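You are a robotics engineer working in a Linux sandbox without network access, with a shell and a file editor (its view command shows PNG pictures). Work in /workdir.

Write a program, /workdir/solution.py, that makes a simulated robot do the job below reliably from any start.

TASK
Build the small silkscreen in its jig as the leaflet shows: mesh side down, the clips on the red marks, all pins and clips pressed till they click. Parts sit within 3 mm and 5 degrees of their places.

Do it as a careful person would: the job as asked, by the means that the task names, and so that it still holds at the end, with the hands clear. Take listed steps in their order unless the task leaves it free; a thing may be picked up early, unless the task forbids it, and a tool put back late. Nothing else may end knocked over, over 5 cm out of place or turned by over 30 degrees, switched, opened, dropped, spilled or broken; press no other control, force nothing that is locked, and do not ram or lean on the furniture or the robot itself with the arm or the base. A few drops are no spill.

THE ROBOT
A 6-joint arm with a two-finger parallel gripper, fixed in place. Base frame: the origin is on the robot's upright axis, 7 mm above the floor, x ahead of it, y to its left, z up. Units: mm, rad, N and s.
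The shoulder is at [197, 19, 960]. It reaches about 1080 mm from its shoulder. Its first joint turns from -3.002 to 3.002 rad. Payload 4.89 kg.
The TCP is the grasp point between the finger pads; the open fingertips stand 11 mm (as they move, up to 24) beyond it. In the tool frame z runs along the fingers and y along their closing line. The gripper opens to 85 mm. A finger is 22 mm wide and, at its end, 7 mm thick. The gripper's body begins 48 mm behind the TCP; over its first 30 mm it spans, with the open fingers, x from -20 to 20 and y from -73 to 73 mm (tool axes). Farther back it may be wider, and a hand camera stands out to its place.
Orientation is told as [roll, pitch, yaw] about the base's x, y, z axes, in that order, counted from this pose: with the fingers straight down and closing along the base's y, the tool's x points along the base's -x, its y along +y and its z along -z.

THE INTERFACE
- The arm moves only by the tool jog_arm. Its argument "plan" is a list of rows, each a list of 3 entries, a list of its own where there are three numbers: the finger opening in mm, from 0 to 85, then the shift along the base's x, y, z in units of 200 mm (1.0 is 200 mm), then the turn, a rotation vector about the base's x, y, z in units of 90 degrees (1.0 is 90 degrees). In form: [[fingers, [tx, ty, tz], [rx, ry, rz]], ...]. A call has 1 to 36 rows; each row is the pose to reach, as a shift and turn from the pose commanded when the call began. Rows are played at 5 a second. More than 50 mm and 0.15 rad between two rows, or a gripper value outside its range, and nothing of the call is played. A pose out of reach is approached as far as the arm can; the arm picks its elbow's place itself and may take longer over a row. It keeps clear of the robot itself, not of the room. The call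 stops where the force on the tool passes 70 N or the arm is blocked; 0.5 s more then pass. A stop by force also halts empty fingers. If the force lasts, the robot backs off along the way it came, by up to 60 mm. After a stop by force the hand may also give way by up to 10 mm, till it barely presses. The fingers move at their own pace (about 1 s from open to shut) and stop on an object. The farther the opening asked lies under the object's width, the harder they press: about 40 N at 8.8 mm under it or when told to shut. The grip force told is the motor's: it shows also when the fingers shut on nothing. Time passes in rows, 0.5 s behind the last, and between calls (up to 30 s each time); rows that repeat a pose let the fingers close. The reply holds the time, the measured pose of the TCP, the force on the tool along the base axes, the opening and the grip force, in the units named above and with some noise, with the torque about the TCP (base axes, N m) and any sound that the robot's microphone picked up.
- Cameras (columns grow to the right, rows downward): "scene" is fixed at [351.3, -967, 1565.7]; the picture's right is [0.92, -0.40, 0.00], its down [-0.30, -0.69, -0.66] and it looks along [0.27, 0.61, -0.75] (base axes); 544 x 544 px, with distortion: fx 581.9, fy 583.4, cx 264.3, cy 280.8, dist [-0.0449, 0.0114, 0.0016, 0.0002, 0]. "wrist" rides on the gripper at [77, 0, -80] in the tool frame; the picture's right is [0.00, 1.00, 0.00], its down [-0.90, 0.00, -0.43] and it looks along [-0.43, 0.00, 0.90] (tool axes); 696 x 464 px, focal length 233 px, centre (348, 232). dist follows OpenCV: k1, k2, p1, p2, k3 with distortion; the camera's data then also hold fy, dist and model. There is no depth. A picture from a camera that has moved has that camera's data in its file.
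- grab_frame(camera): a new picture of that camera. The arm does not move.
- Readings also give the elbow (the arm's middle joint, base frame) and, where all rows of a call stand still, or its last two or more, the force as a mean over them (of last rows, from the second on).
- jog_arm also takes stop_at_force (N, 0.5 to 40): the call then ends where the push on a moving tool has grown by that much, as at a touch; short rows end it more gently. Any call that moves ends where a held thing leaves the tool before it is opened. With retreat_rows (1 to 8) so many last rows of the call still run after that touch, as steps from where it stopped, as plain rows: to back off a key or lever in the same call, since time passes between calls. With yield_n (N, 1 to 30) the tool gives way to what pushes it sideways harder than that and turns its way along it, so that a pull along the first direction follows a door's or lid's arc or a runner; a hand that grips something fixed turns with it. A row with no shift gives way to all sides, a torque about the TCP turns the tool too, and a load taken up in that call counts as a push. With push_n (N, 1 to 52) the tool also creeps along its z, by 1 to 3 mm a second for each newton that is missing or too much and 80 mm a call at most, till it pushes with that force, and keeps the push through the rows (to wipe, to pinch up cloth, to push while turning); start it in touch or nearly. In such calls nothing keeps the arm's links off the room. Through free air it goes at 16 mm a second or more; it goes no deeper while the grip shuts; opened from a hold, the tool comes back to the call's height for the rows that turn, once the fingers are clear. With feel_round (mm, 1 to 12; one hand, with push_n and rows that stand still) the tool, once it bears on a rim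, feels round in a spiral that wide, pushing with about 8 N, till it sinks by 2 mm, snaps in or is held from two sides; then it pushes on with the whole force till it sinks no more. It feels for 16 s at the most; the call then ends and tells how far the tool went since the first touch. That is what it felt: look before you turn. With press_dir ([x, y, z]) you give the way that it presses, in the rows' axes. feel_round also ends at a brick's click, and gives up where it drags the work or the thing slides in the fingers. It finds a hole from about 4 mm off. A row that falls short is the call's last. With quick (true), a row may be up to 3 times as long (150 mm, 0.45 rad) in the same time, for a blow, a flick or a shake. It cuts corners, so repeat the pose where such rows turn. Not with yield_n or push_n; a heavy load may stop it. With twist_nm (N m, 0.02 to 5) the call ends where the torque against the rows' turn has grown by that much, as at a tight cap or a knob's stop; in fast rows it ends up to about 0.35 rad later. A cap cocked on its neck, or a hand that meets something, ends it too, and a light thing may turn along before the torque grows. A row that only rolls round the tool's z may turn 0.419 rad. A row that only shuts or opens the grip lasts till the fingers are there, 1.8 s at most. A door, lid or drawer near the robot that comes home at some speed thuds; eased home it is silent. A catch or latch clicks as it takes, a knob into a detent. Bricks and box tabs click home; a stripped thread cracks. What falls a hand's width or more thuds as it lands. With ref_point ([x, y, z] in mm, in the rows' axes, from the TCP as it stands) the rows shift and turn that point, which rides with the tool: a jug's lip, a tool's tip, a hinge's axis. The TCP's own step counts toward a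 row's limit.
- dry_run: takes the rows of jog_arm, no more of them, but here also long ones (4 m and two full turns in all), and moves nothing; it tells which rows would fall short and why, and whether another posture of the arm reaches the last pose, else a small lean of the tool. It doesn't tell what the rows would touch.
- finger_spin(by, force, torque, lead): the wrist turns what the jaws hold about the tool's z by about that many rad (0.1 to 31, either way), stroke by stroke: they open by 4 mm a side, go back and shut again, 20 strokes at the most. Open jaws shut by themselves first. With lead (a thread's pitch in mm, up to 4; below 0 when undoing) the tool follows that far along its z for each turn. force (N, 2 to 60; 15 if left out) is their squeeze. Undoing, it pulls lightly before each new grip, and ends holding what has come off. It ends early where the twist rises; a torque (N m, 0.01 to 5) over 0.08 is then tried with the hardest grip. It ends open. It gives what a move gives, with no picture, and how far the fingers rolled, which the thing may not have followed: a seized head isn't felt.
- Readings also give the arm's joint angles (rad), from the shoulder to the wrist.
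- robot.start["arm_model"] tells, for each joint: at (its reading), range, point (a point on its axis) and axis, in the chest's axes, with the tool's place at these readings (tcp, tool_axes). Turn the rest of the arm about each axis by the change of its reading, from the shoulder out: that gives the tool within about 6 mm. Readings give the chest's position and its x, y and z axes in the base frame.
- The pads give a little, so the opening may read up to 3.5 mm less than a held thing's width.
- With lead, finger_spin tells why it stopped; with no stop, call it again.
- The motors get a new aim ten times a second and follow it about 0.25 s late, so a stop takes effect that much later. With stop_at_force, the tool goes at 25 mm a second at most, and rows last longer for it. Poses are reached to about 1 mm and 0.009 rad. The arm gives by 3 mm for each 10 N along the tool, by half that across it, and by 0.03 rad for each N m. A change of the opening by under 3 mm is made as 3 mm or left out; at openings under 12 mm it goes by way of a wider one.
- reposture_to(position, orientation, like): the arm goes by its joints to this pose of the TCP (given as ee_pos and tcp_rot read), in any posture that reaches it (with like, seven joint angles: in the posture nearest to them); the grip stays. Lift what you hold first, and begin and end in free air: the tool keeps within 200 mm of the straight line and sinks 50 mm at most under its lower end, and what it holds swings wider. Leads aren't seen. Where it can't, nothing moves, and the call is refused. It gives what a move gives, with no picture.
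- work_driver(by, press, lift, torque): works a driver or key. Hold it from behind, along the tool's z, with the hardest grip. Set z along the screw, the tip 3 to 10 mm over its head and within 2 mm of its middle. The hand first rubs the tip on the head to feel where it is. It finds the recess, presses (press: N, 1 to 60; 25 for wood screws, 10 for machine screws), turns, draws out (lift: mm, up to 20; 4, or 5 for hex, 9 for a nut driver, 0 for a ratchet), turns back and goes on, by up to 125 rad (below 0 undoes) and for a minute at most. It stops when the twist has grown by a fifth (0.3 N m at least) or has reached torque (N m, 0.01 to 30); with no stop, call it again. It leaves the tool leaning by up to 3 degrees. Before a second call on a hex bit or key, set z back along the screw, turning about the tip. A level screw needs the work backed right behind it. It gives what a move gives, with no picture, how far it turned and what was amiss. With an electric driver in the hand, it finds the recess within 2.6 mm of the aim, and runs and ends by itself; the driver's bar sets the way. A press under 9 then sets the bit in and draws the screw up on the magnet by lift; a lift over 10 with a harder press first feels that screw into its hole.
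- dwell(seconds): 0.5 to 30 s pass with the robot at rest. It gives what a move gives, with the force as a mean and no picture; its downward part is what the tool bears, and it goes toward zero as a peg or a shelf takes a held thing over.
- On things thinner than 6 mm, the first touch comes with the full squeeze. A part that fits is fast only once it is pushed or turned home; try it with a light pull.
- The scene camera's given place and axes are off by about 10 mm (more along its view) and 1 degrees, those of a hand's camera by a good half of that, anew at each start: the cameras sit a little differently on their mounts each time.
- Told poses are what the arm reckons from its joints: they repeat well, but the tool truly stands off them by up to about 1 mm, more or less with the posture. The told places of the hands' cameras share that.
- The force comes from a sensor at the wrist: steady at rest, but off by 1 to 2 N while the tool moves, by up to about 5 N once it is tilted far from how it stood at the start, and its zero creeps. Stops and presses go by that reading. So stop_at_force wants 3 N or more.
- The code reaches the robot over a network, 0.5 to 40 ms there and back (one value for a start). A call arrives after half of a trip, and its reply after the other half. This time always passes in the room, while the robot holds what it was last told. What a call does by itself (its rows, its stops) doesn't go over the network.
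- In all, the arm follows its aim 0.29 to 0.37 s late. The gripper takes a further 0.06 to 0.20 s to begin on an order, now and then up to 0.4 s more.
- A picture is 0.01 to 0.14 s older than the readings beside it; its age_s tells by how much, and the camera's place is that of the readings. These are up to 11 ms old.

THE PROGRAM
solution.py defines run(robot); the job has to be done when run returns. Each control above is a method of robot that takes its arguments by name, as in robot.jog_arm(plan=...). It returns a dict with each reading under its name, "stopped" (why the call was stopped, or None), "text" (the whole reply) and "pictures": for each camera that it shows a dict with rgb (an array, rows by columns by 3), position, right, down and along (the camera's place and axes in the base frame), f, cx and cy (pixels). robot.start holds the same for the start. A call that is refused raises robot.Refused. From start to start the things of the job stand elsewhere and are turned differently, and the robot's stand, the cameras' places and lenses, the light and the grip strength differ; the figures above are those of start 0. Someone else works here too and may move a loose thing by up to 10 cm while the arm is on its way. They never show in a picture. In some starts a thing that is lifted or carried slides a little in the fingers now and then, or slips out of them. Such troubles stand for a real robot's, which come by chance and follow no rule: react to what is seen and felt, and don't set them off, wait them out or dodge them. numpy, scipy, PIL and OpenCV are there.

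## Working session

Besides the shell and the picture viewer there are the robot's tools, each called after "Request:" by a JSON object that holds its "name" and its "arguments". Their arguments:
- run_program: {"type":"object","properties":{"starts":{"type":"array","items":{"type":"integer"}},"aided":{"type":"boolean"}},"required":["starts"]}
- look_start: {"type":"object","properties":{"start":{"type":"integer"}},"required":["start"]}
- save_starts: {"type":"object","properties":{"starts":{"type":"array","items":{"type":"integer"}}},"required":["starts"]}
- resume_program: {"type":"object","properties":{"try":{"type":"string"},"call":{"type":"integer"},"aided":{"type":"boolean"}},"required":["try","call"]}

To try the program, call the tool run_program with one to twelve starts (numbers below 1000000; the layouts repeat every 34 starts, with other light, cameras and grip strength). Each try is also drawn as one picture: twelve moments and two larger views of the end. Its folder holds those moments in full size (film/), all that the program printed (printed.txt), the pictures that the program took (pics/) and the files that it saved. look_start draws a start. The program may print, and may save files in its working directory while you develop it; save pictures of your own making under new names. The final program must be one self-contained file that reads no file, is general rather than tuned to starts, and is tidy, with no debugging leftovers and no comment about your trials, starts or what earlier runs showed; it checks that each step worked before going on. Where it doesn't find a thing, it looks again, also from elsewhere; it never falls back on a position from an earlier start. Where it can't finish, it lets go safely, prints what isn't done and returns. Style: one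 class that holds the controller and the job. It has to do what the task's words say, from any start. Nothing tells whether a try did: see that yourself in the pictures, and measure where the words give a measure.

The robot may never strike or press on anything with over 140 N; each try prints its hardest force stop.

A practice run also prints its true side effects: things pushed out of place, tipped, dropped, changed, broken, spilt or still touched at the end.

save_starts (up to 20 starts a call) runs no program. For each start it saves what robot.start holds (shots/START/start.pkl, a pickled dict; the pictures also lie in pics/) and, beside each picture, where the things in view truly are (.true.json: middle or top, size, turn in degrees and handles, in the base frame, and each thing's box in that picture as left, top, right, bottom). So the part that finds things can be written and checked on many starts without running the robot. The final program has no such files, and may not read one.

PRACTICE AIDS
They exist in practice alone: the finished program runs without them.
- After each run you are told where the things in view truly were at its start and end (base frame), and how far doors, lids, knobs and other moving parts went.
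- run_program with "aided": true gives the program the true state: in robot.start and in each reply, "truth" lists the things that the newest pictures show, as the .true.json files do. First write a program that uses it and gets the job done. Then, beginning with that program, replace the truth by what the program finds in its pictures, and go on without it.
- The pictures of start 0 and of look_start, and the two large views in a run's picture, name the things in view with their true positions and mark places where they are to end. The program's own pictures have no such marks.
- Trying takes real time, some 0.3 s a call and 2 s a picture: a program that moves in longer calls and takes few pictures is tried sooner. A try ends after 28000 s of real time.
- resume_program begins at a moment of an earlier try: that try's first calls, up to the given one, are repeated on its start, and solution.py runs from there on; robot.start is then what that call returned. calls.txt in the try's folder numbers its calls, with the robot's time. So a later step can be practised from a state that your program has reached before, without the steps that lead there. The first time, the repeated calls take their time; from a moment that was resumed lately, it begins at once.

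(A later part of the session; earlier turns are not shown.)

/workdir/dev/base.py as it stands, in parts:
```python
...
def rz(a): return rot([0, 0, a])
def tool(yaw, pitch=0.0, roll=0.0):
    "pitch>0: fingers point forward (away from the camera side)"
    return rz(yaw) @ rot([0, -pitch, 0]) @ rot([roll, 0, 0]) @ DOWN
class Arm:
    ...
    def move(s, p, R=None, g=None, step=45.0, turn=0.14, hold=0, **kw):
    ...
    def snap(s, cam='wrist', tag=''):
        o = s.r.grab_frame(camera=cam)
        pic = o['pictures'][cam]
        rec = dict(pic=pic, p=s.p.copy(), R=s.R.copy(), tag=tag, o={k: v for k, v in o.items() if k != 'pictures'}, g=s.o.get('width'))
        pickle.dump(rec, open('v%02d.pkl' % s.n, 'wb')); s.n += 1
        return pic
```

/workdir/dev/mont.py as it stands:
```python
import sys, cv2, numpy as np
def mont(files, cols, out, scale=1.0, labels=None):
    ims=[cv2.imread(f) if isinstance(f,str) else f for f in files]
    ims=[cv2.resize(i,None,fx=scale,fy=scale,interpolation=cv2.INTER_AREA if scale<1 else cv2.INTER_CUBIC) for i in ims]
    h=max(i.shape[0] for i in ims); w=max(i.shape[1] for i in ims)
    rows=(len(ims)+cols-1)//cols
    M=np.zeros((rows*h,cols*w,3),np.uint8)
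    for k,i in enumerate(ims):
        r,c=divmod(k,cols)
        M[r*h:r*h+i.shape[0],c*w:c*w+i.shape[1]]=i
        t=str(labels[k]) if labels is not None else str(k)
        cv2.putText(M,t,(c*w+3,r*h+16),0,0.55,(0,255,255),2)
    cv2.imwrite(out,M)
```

View /workdir/view/a.png

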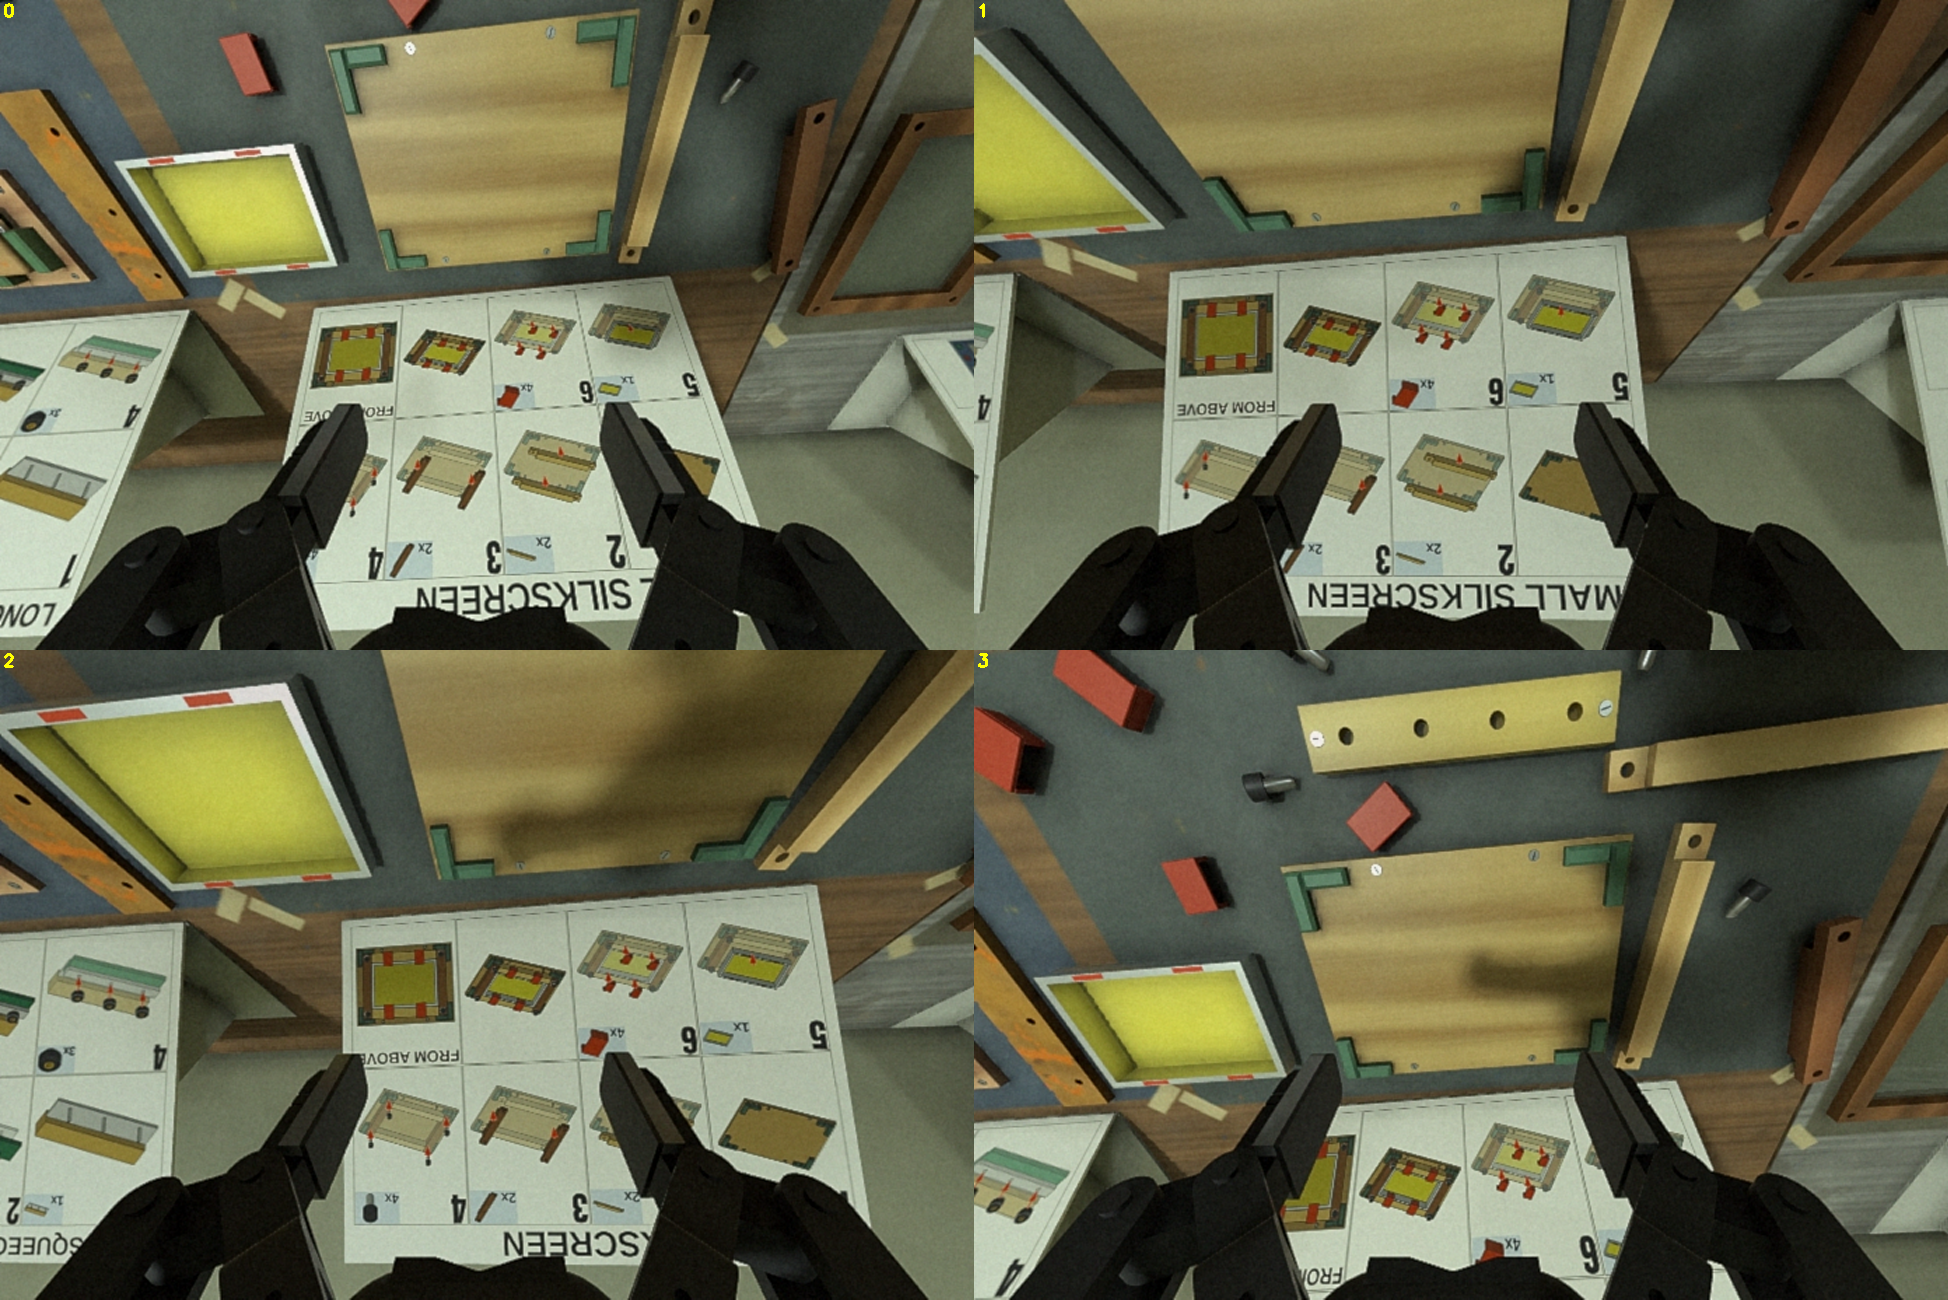

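View /workdir/runs/004_start0/film.png

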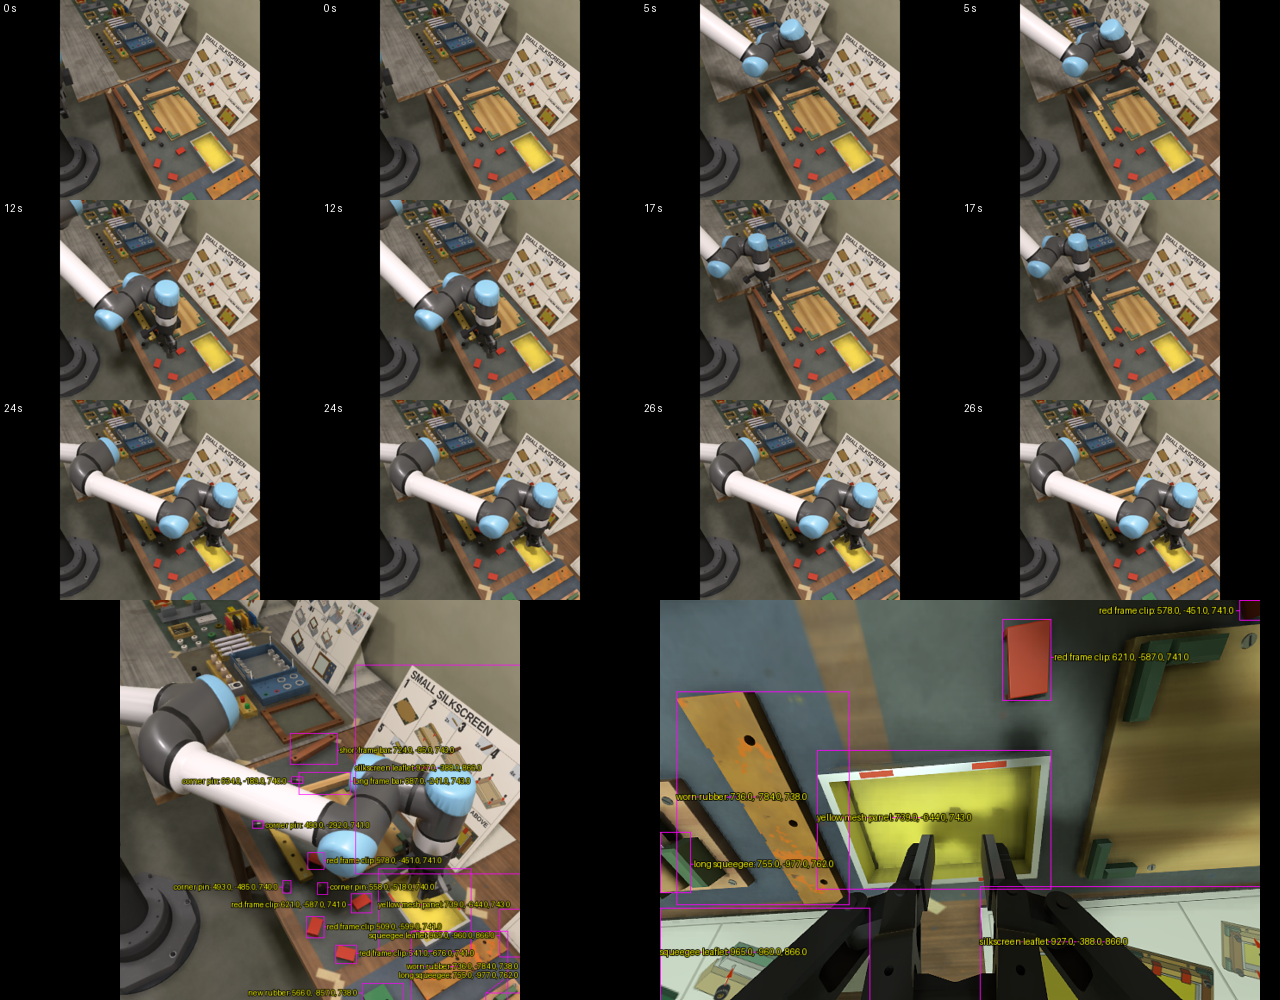

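View /workdir/view/b.png

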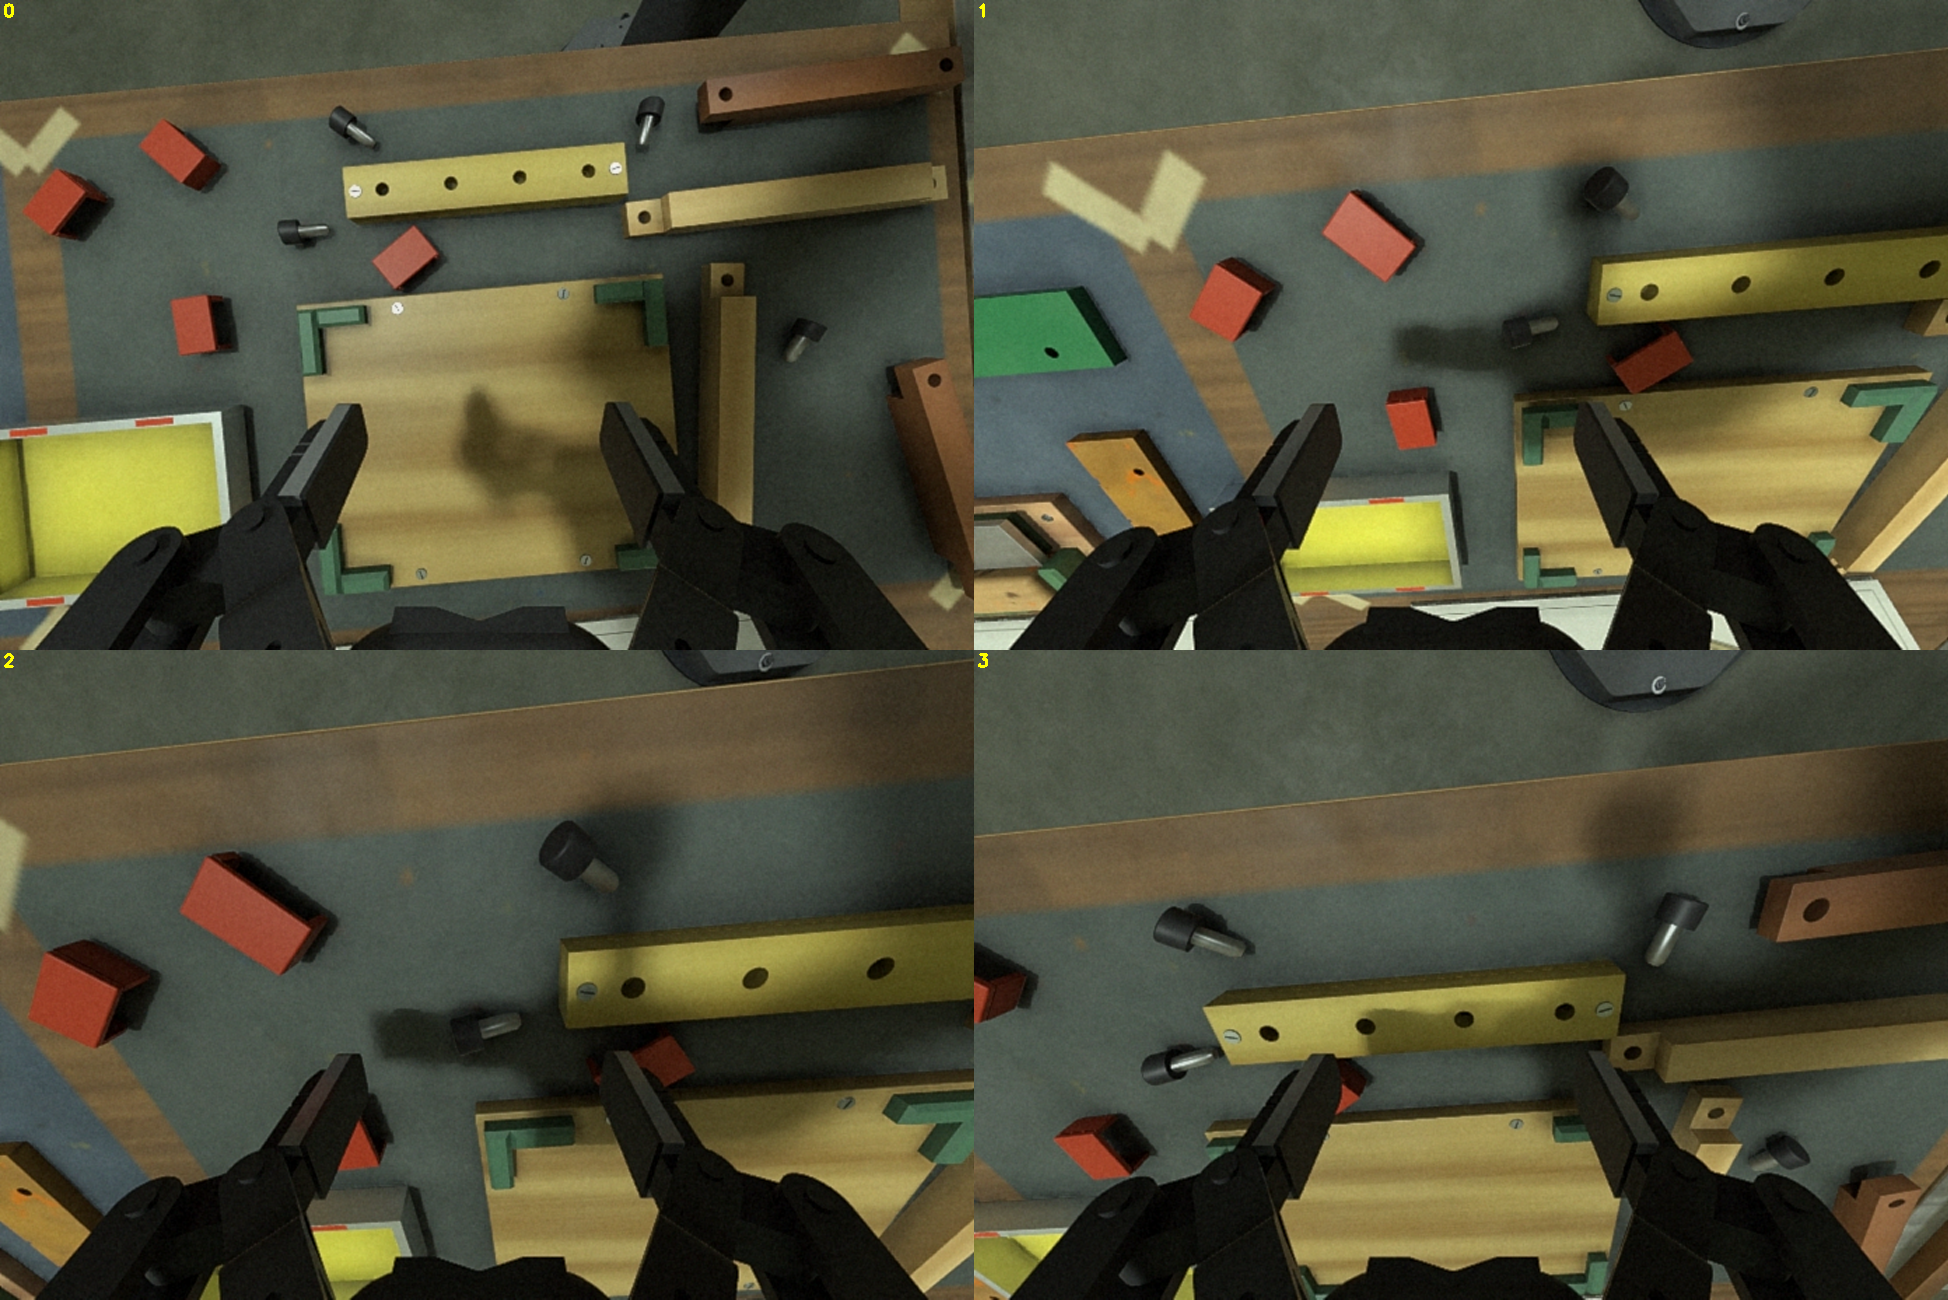

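View /workdir/view/c.png

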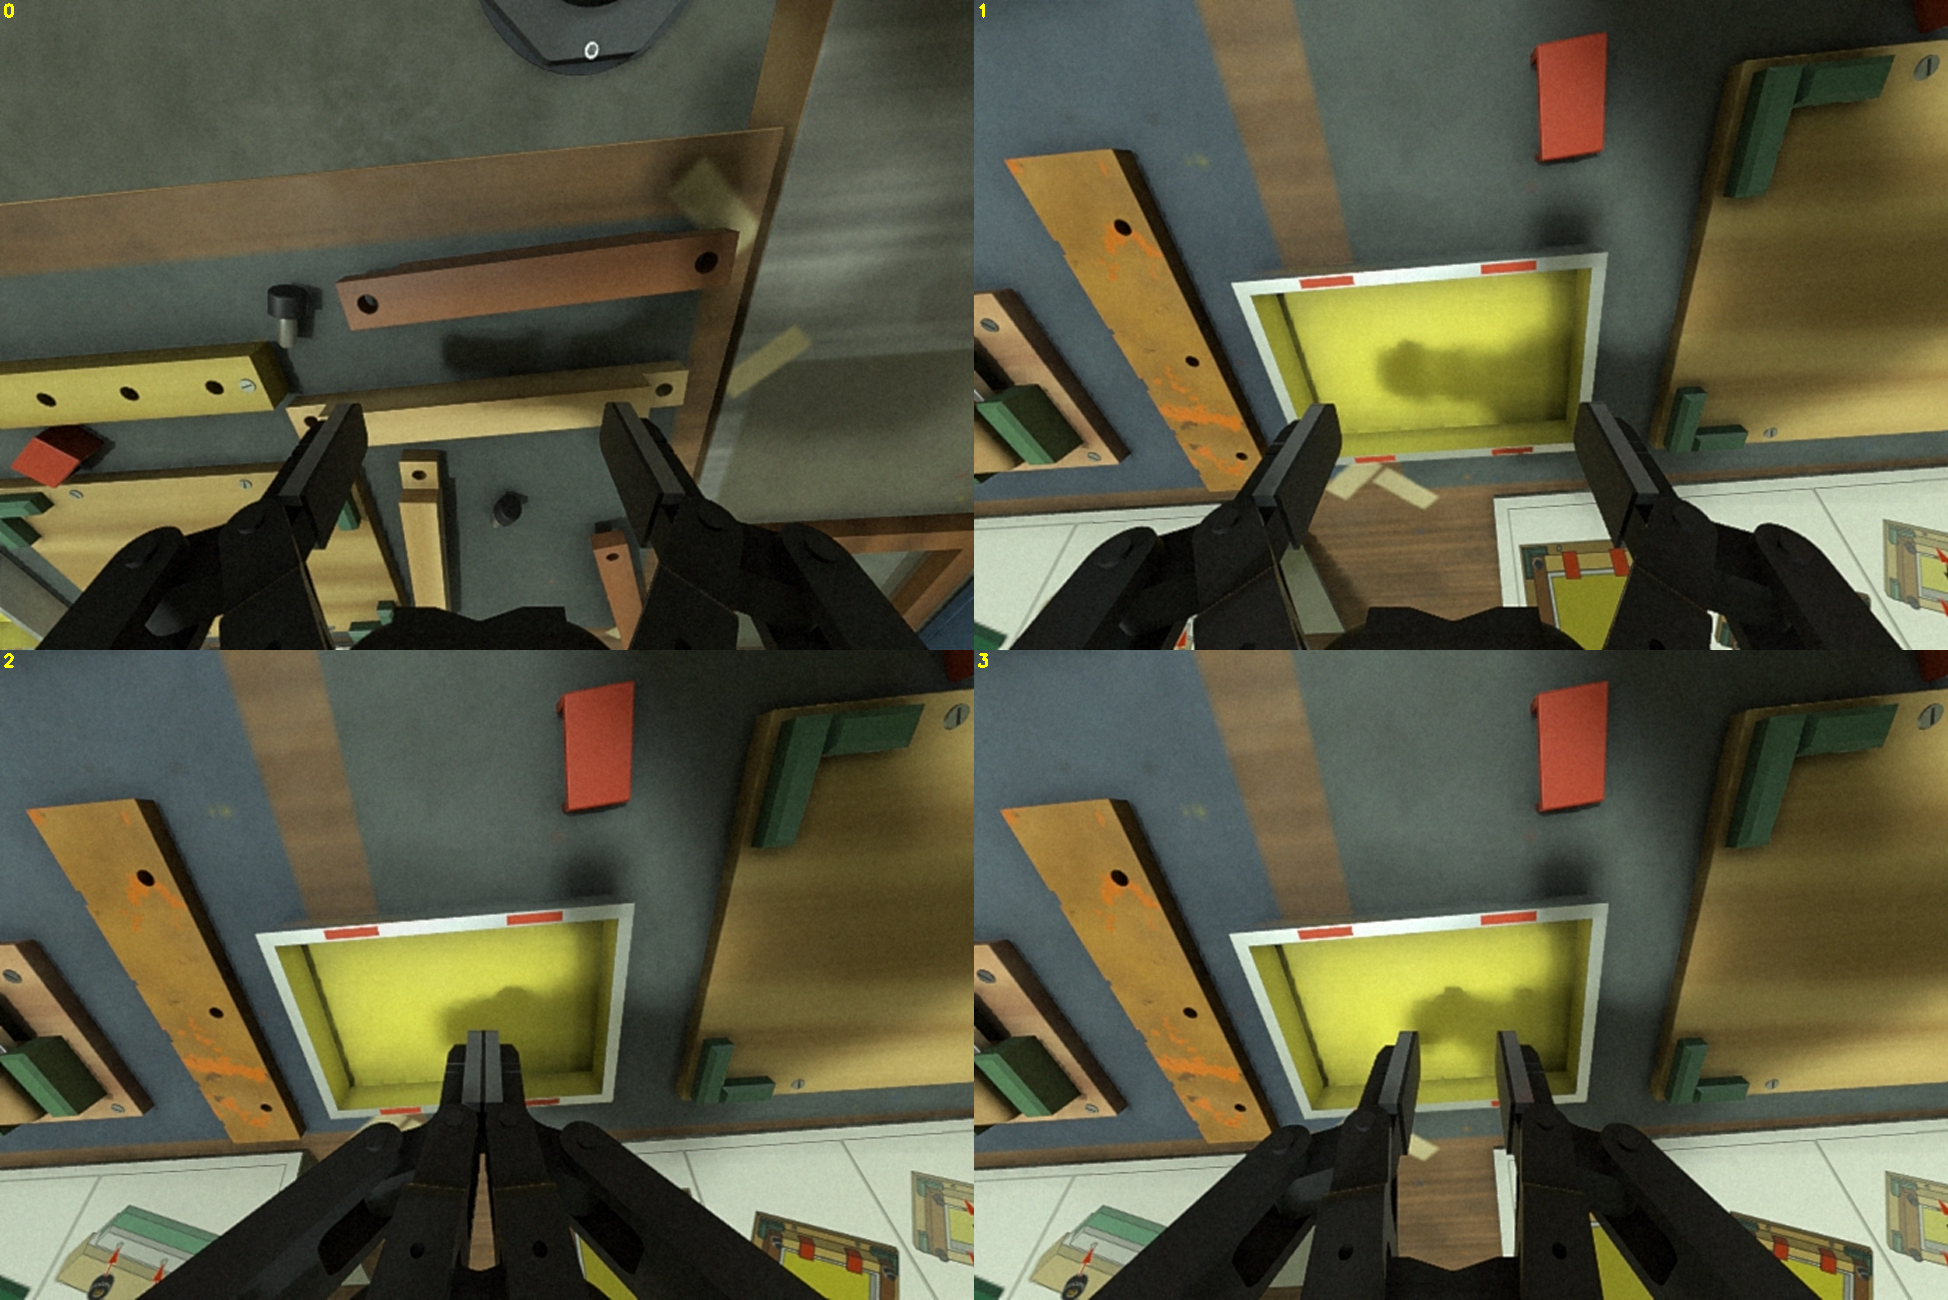

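```bash
cd /workdir; python3 - <<'E'
import json,numpy as np
for nm in ['long','short','pin','clip','mesh']:
    r=[]
    for s in range(34):
        t=json.load(open(f'shots/{s}/pics/000_scene.true.json'))['things']
        r+=[(round(np.hypot(x['centre'][0]-60,x['centre'][1])),s) for x in t if nm in x['name']]
    r.sort(); print(nm,len(r),r[:3],r[-12:])
names=set()
for s in range(34):
  for c in ('scene','wrist'):
    for x in json.load(open(f'shots/{s}/pics/000_{c}.true.json'))['things']: names.add((x['name'],tuple(x['size'])))
print(names)
E
pip list 2>/dev/null | head -30; which gcc cc g++
cat > dev/x2.py <<'E'
def run(robot):
    a = Arm(robot)
    a.move([560, -400, 1000], tool(0.0, 0.0))
    def look(x, y, h, yaw, pitch=0.0, off=40.0):
        R = tool(yaw, pitch)
        cam = np.array([x, y, 733.0 + h]) - rz(yaw) @ np.array([off, 0, 0])
        p = cam - R @ np.array([77.0, 0, -80.0])
        q = a.cp.copy(); q[2] = max(q[2], 840); a.move(q)
        a.move([p[0], p[1], max(p[2], 840)], R)
        a.move(p, R, hold=1); a.snap()
    for yaw in (0, -0.9, -1.8, -2.6, 0.9): look(610, -400, 230, yaw)
    look(610, -400, 230, 0, -0.44, 0); look(610, -400, 230, -1.5, 0.4, 100); look(610, -400, 230, -1.5, -0.44, 0)
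    for yaw in (-2.6, -1.57, 0, 1.0): look(620, -490, 135, yaw)
    for yaw in (1.0, 0, -1.57, -2.6): look(600, -290, 135, yaw)
    for yaw in (-1.57, 0, 1.0): look(500, -290, 125, yaw)
    for yaw in (1.0, 0, -1.57): look(525, -490, 118, yaw)
    for yaw in (-1.57, -0.7, 0.5): look(520, -610, 118, yaw)
    look(520, -620, 75, -0.7, 0.7, 120)
    look(520, -620, 75, -2.2, 0.7, 120)
    look(690, -620, 135, -0.7, 0.1, 60)
    look(690, -620, 135, -1.4, 0.1, 60)
    a.move([600, -400, 900], tool(0.0, 0.0))
    for y in (-290, -480):
        for x, z in ((800, 830), (850, 900)):
            a.move([x - 60, y, z + 20], tool(0.1, 0.5)); a.move([x - 20, y, z], tool(0.1, 0.5)); a.snap()
    a.move([600, -400, 950], tool(0.0, 0.0))
    for yaw in (-0.4, -1.97):
        a.move([480, -700, 1150], tool(yaw, 0.0)); a.snap('scene')
E
cat dev/base.py dev/x2.py > solution.py
```

```text
long 68 [(521, 0), (533, 20), (563, 23)] [(731, 17), (736, 32), (737, 19), (738, 26), (744, 29), (748, 29), (755, 26), (757, 7), (759, 22), (785, 18), (828, 22), (829, 1)]
short 68 [(349, 24), (367, 30), (405, 12)] [(585, 16), (587, 32), (590, 18), (595, 29), (598, 7), (604, 5), (628, 10), (634, 22), (645, 33), (671, 0), (718, 17), (839, 7)]
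pin 136 [(429, 30), (443, 16), (481, 9)] [(899, 10), (902, 14), (904, 20), (906, 3), (921, 33), (924, 19), (932, 33), (941, 18), (945, 19), (949, 27), (988, 29), (997, 14)]
clip 136 [(420, 31), (457, 5), (472, 7)] [(931, 12), (933, 3), (937, 9), (954, 8), (965, 32), (970, 20), (979, 21), (980, 11), (986, 19), (994, 4), (1005, 1), (1044, 28)]
mesh 34 [(715, 7), (774, 22), (825, 25)] [(977, 4), (977, 12), (980, 3), (981, 33), (986, 18), (1002, 26), (1008, 17), (1013, 19), (1025, 14), (1030, 32), (1032, 11), (1033, 29)]
{('yellow mesh panel', (164.0, 114.0, 20.0)), ('framed glass', (208.0, 174.0, 12.0)), ('red fuse carrier', (14.0, 14.0, 34.0)), ('plug-in timer', (40.0, 44.0, 39.0)), ('red frame clip', (24.0, 36.0, 15.0)), ('green pilot lens', (16.0, 16.0, 23.0)), ('short frame bar', (160.0, 22.0, 20.0)), ('worn rubber', (200.0, 46.0, 9.0)), ('new rubber', (200.0, 46.0, 9.0)), ('brass thumb nut', (24.0, 24.0, 15.0)), ('long frame bar', (210.0, 22.0, 20.0)), ('corner pin', (16.0, 16.0, 29.0))}which: no gcc in (/usr/local/sbin:/usr/local/bin:/usr/sbin:/usr/bin:/sbin:/bin)
which: no cc in (/usr/local/sbin:/usr/local/bin:/usr/sbin:/usr/bin:/sbin:/bin)
which: no g++ in (/usr/local/sbin:/usr/local/bin:/usr/sbin:/usr/bin:/sbin:/bin)
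```

Request:
{"name": "run_program", "arguments": {"starts": [0]}}

```text
start 0: the program ran to its end; ended at 149 s after 135 calls; force stops 0; side effects: none; picture: runs/005_start0/film.png
truly, at the start (base frame, mm): long frame bar middle [687.0, -241.0, 743.0], turned -1.0 degrees; short frame bar middle [470.0, -180.0, 743.0], turned -83.0 degrees; long frame bar middle [541.0, -201.0, 743.0], turned 96.0 degrees; short frame bar middle [724.0, -95.0, 743.0], turned -162.0 degrees; yellow mesh panel middle [739.0, -644.0, 743.0], turned -86.0 degrees; corner pin middle [493.0, -485.0, 740.0], turned 90.0 degrees; corner pin middle [490.0, -292.0, 741.0], turned 164.0 degrees; corner pin middle [634.0, -189.0, 740.0], turned -22.0 degrees; corner pin middle [558.0, -518.0, 740.0], turned 99.0 degrees; red frame clip middle [509.0, -599.0, 741.0], turned -42.0 degrees; red frame clip middle [578.0, -451.0, 741.0], turned -140.0 degrees; red frame clip middle [541.0, -676.0, 741.0], turned 50.0 degrees; red frame clip middle [621.0, -587.0, 741.0], turned -82.0 degrees
truly, at the end (base frame, mm): long frame bar middle [693.0, -234.0, 743.0], turned -9.0 degrees; short frame bar middle [470.0, -180.0, 743.0], turned -83.0 degrees; long frame bar middle [555.0, -201.0, 743.0], turned 72.0 degrees; yellow mesh panel middle [739.0, -644.0, 743.0], turned -86.0 degrees; corner pin middle [493.0, -485.0, 740.0], turned 90.0 degrees; corner pin middle [490.0, -292.0, 741.0], turned 164.0 degrees; corner pin middle [558.0, -518.0, 740.0], turned 99.0 degrees; red frame clip middle [506.0, -597.0, 741.0], turned -41.0 degrees; red frame clip middle [578.0, -451.0, 741.0], turned -140.0 degrees; red frame clip middle [541.0, -676.0, 741.0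], turned 50.0 degrees; red frame clip middle [624.0, -589.0, 741.0], turned -84.0 degrees
```

```bash
cd /workdir; python3 -c "
import sys,glob,cv2; sys.path.insert(0,'dev')
from mont import mont
f=sorted(glob.glob('runs/005_start0/pics/*wrist.png'))[1:]
print(len(f))
mont([cv2.imread(x)[::-1,::-1].copy() for x in f[29:33]],2,'view/a.png',1.4)
mont(f[:29],6,'view/b.png',0.47)
mont(sorted(glob.glob('runs/005_start0/pics/*scene.png'))[1:],2,'view/c.png',1.4)
"
```

```text
33
```

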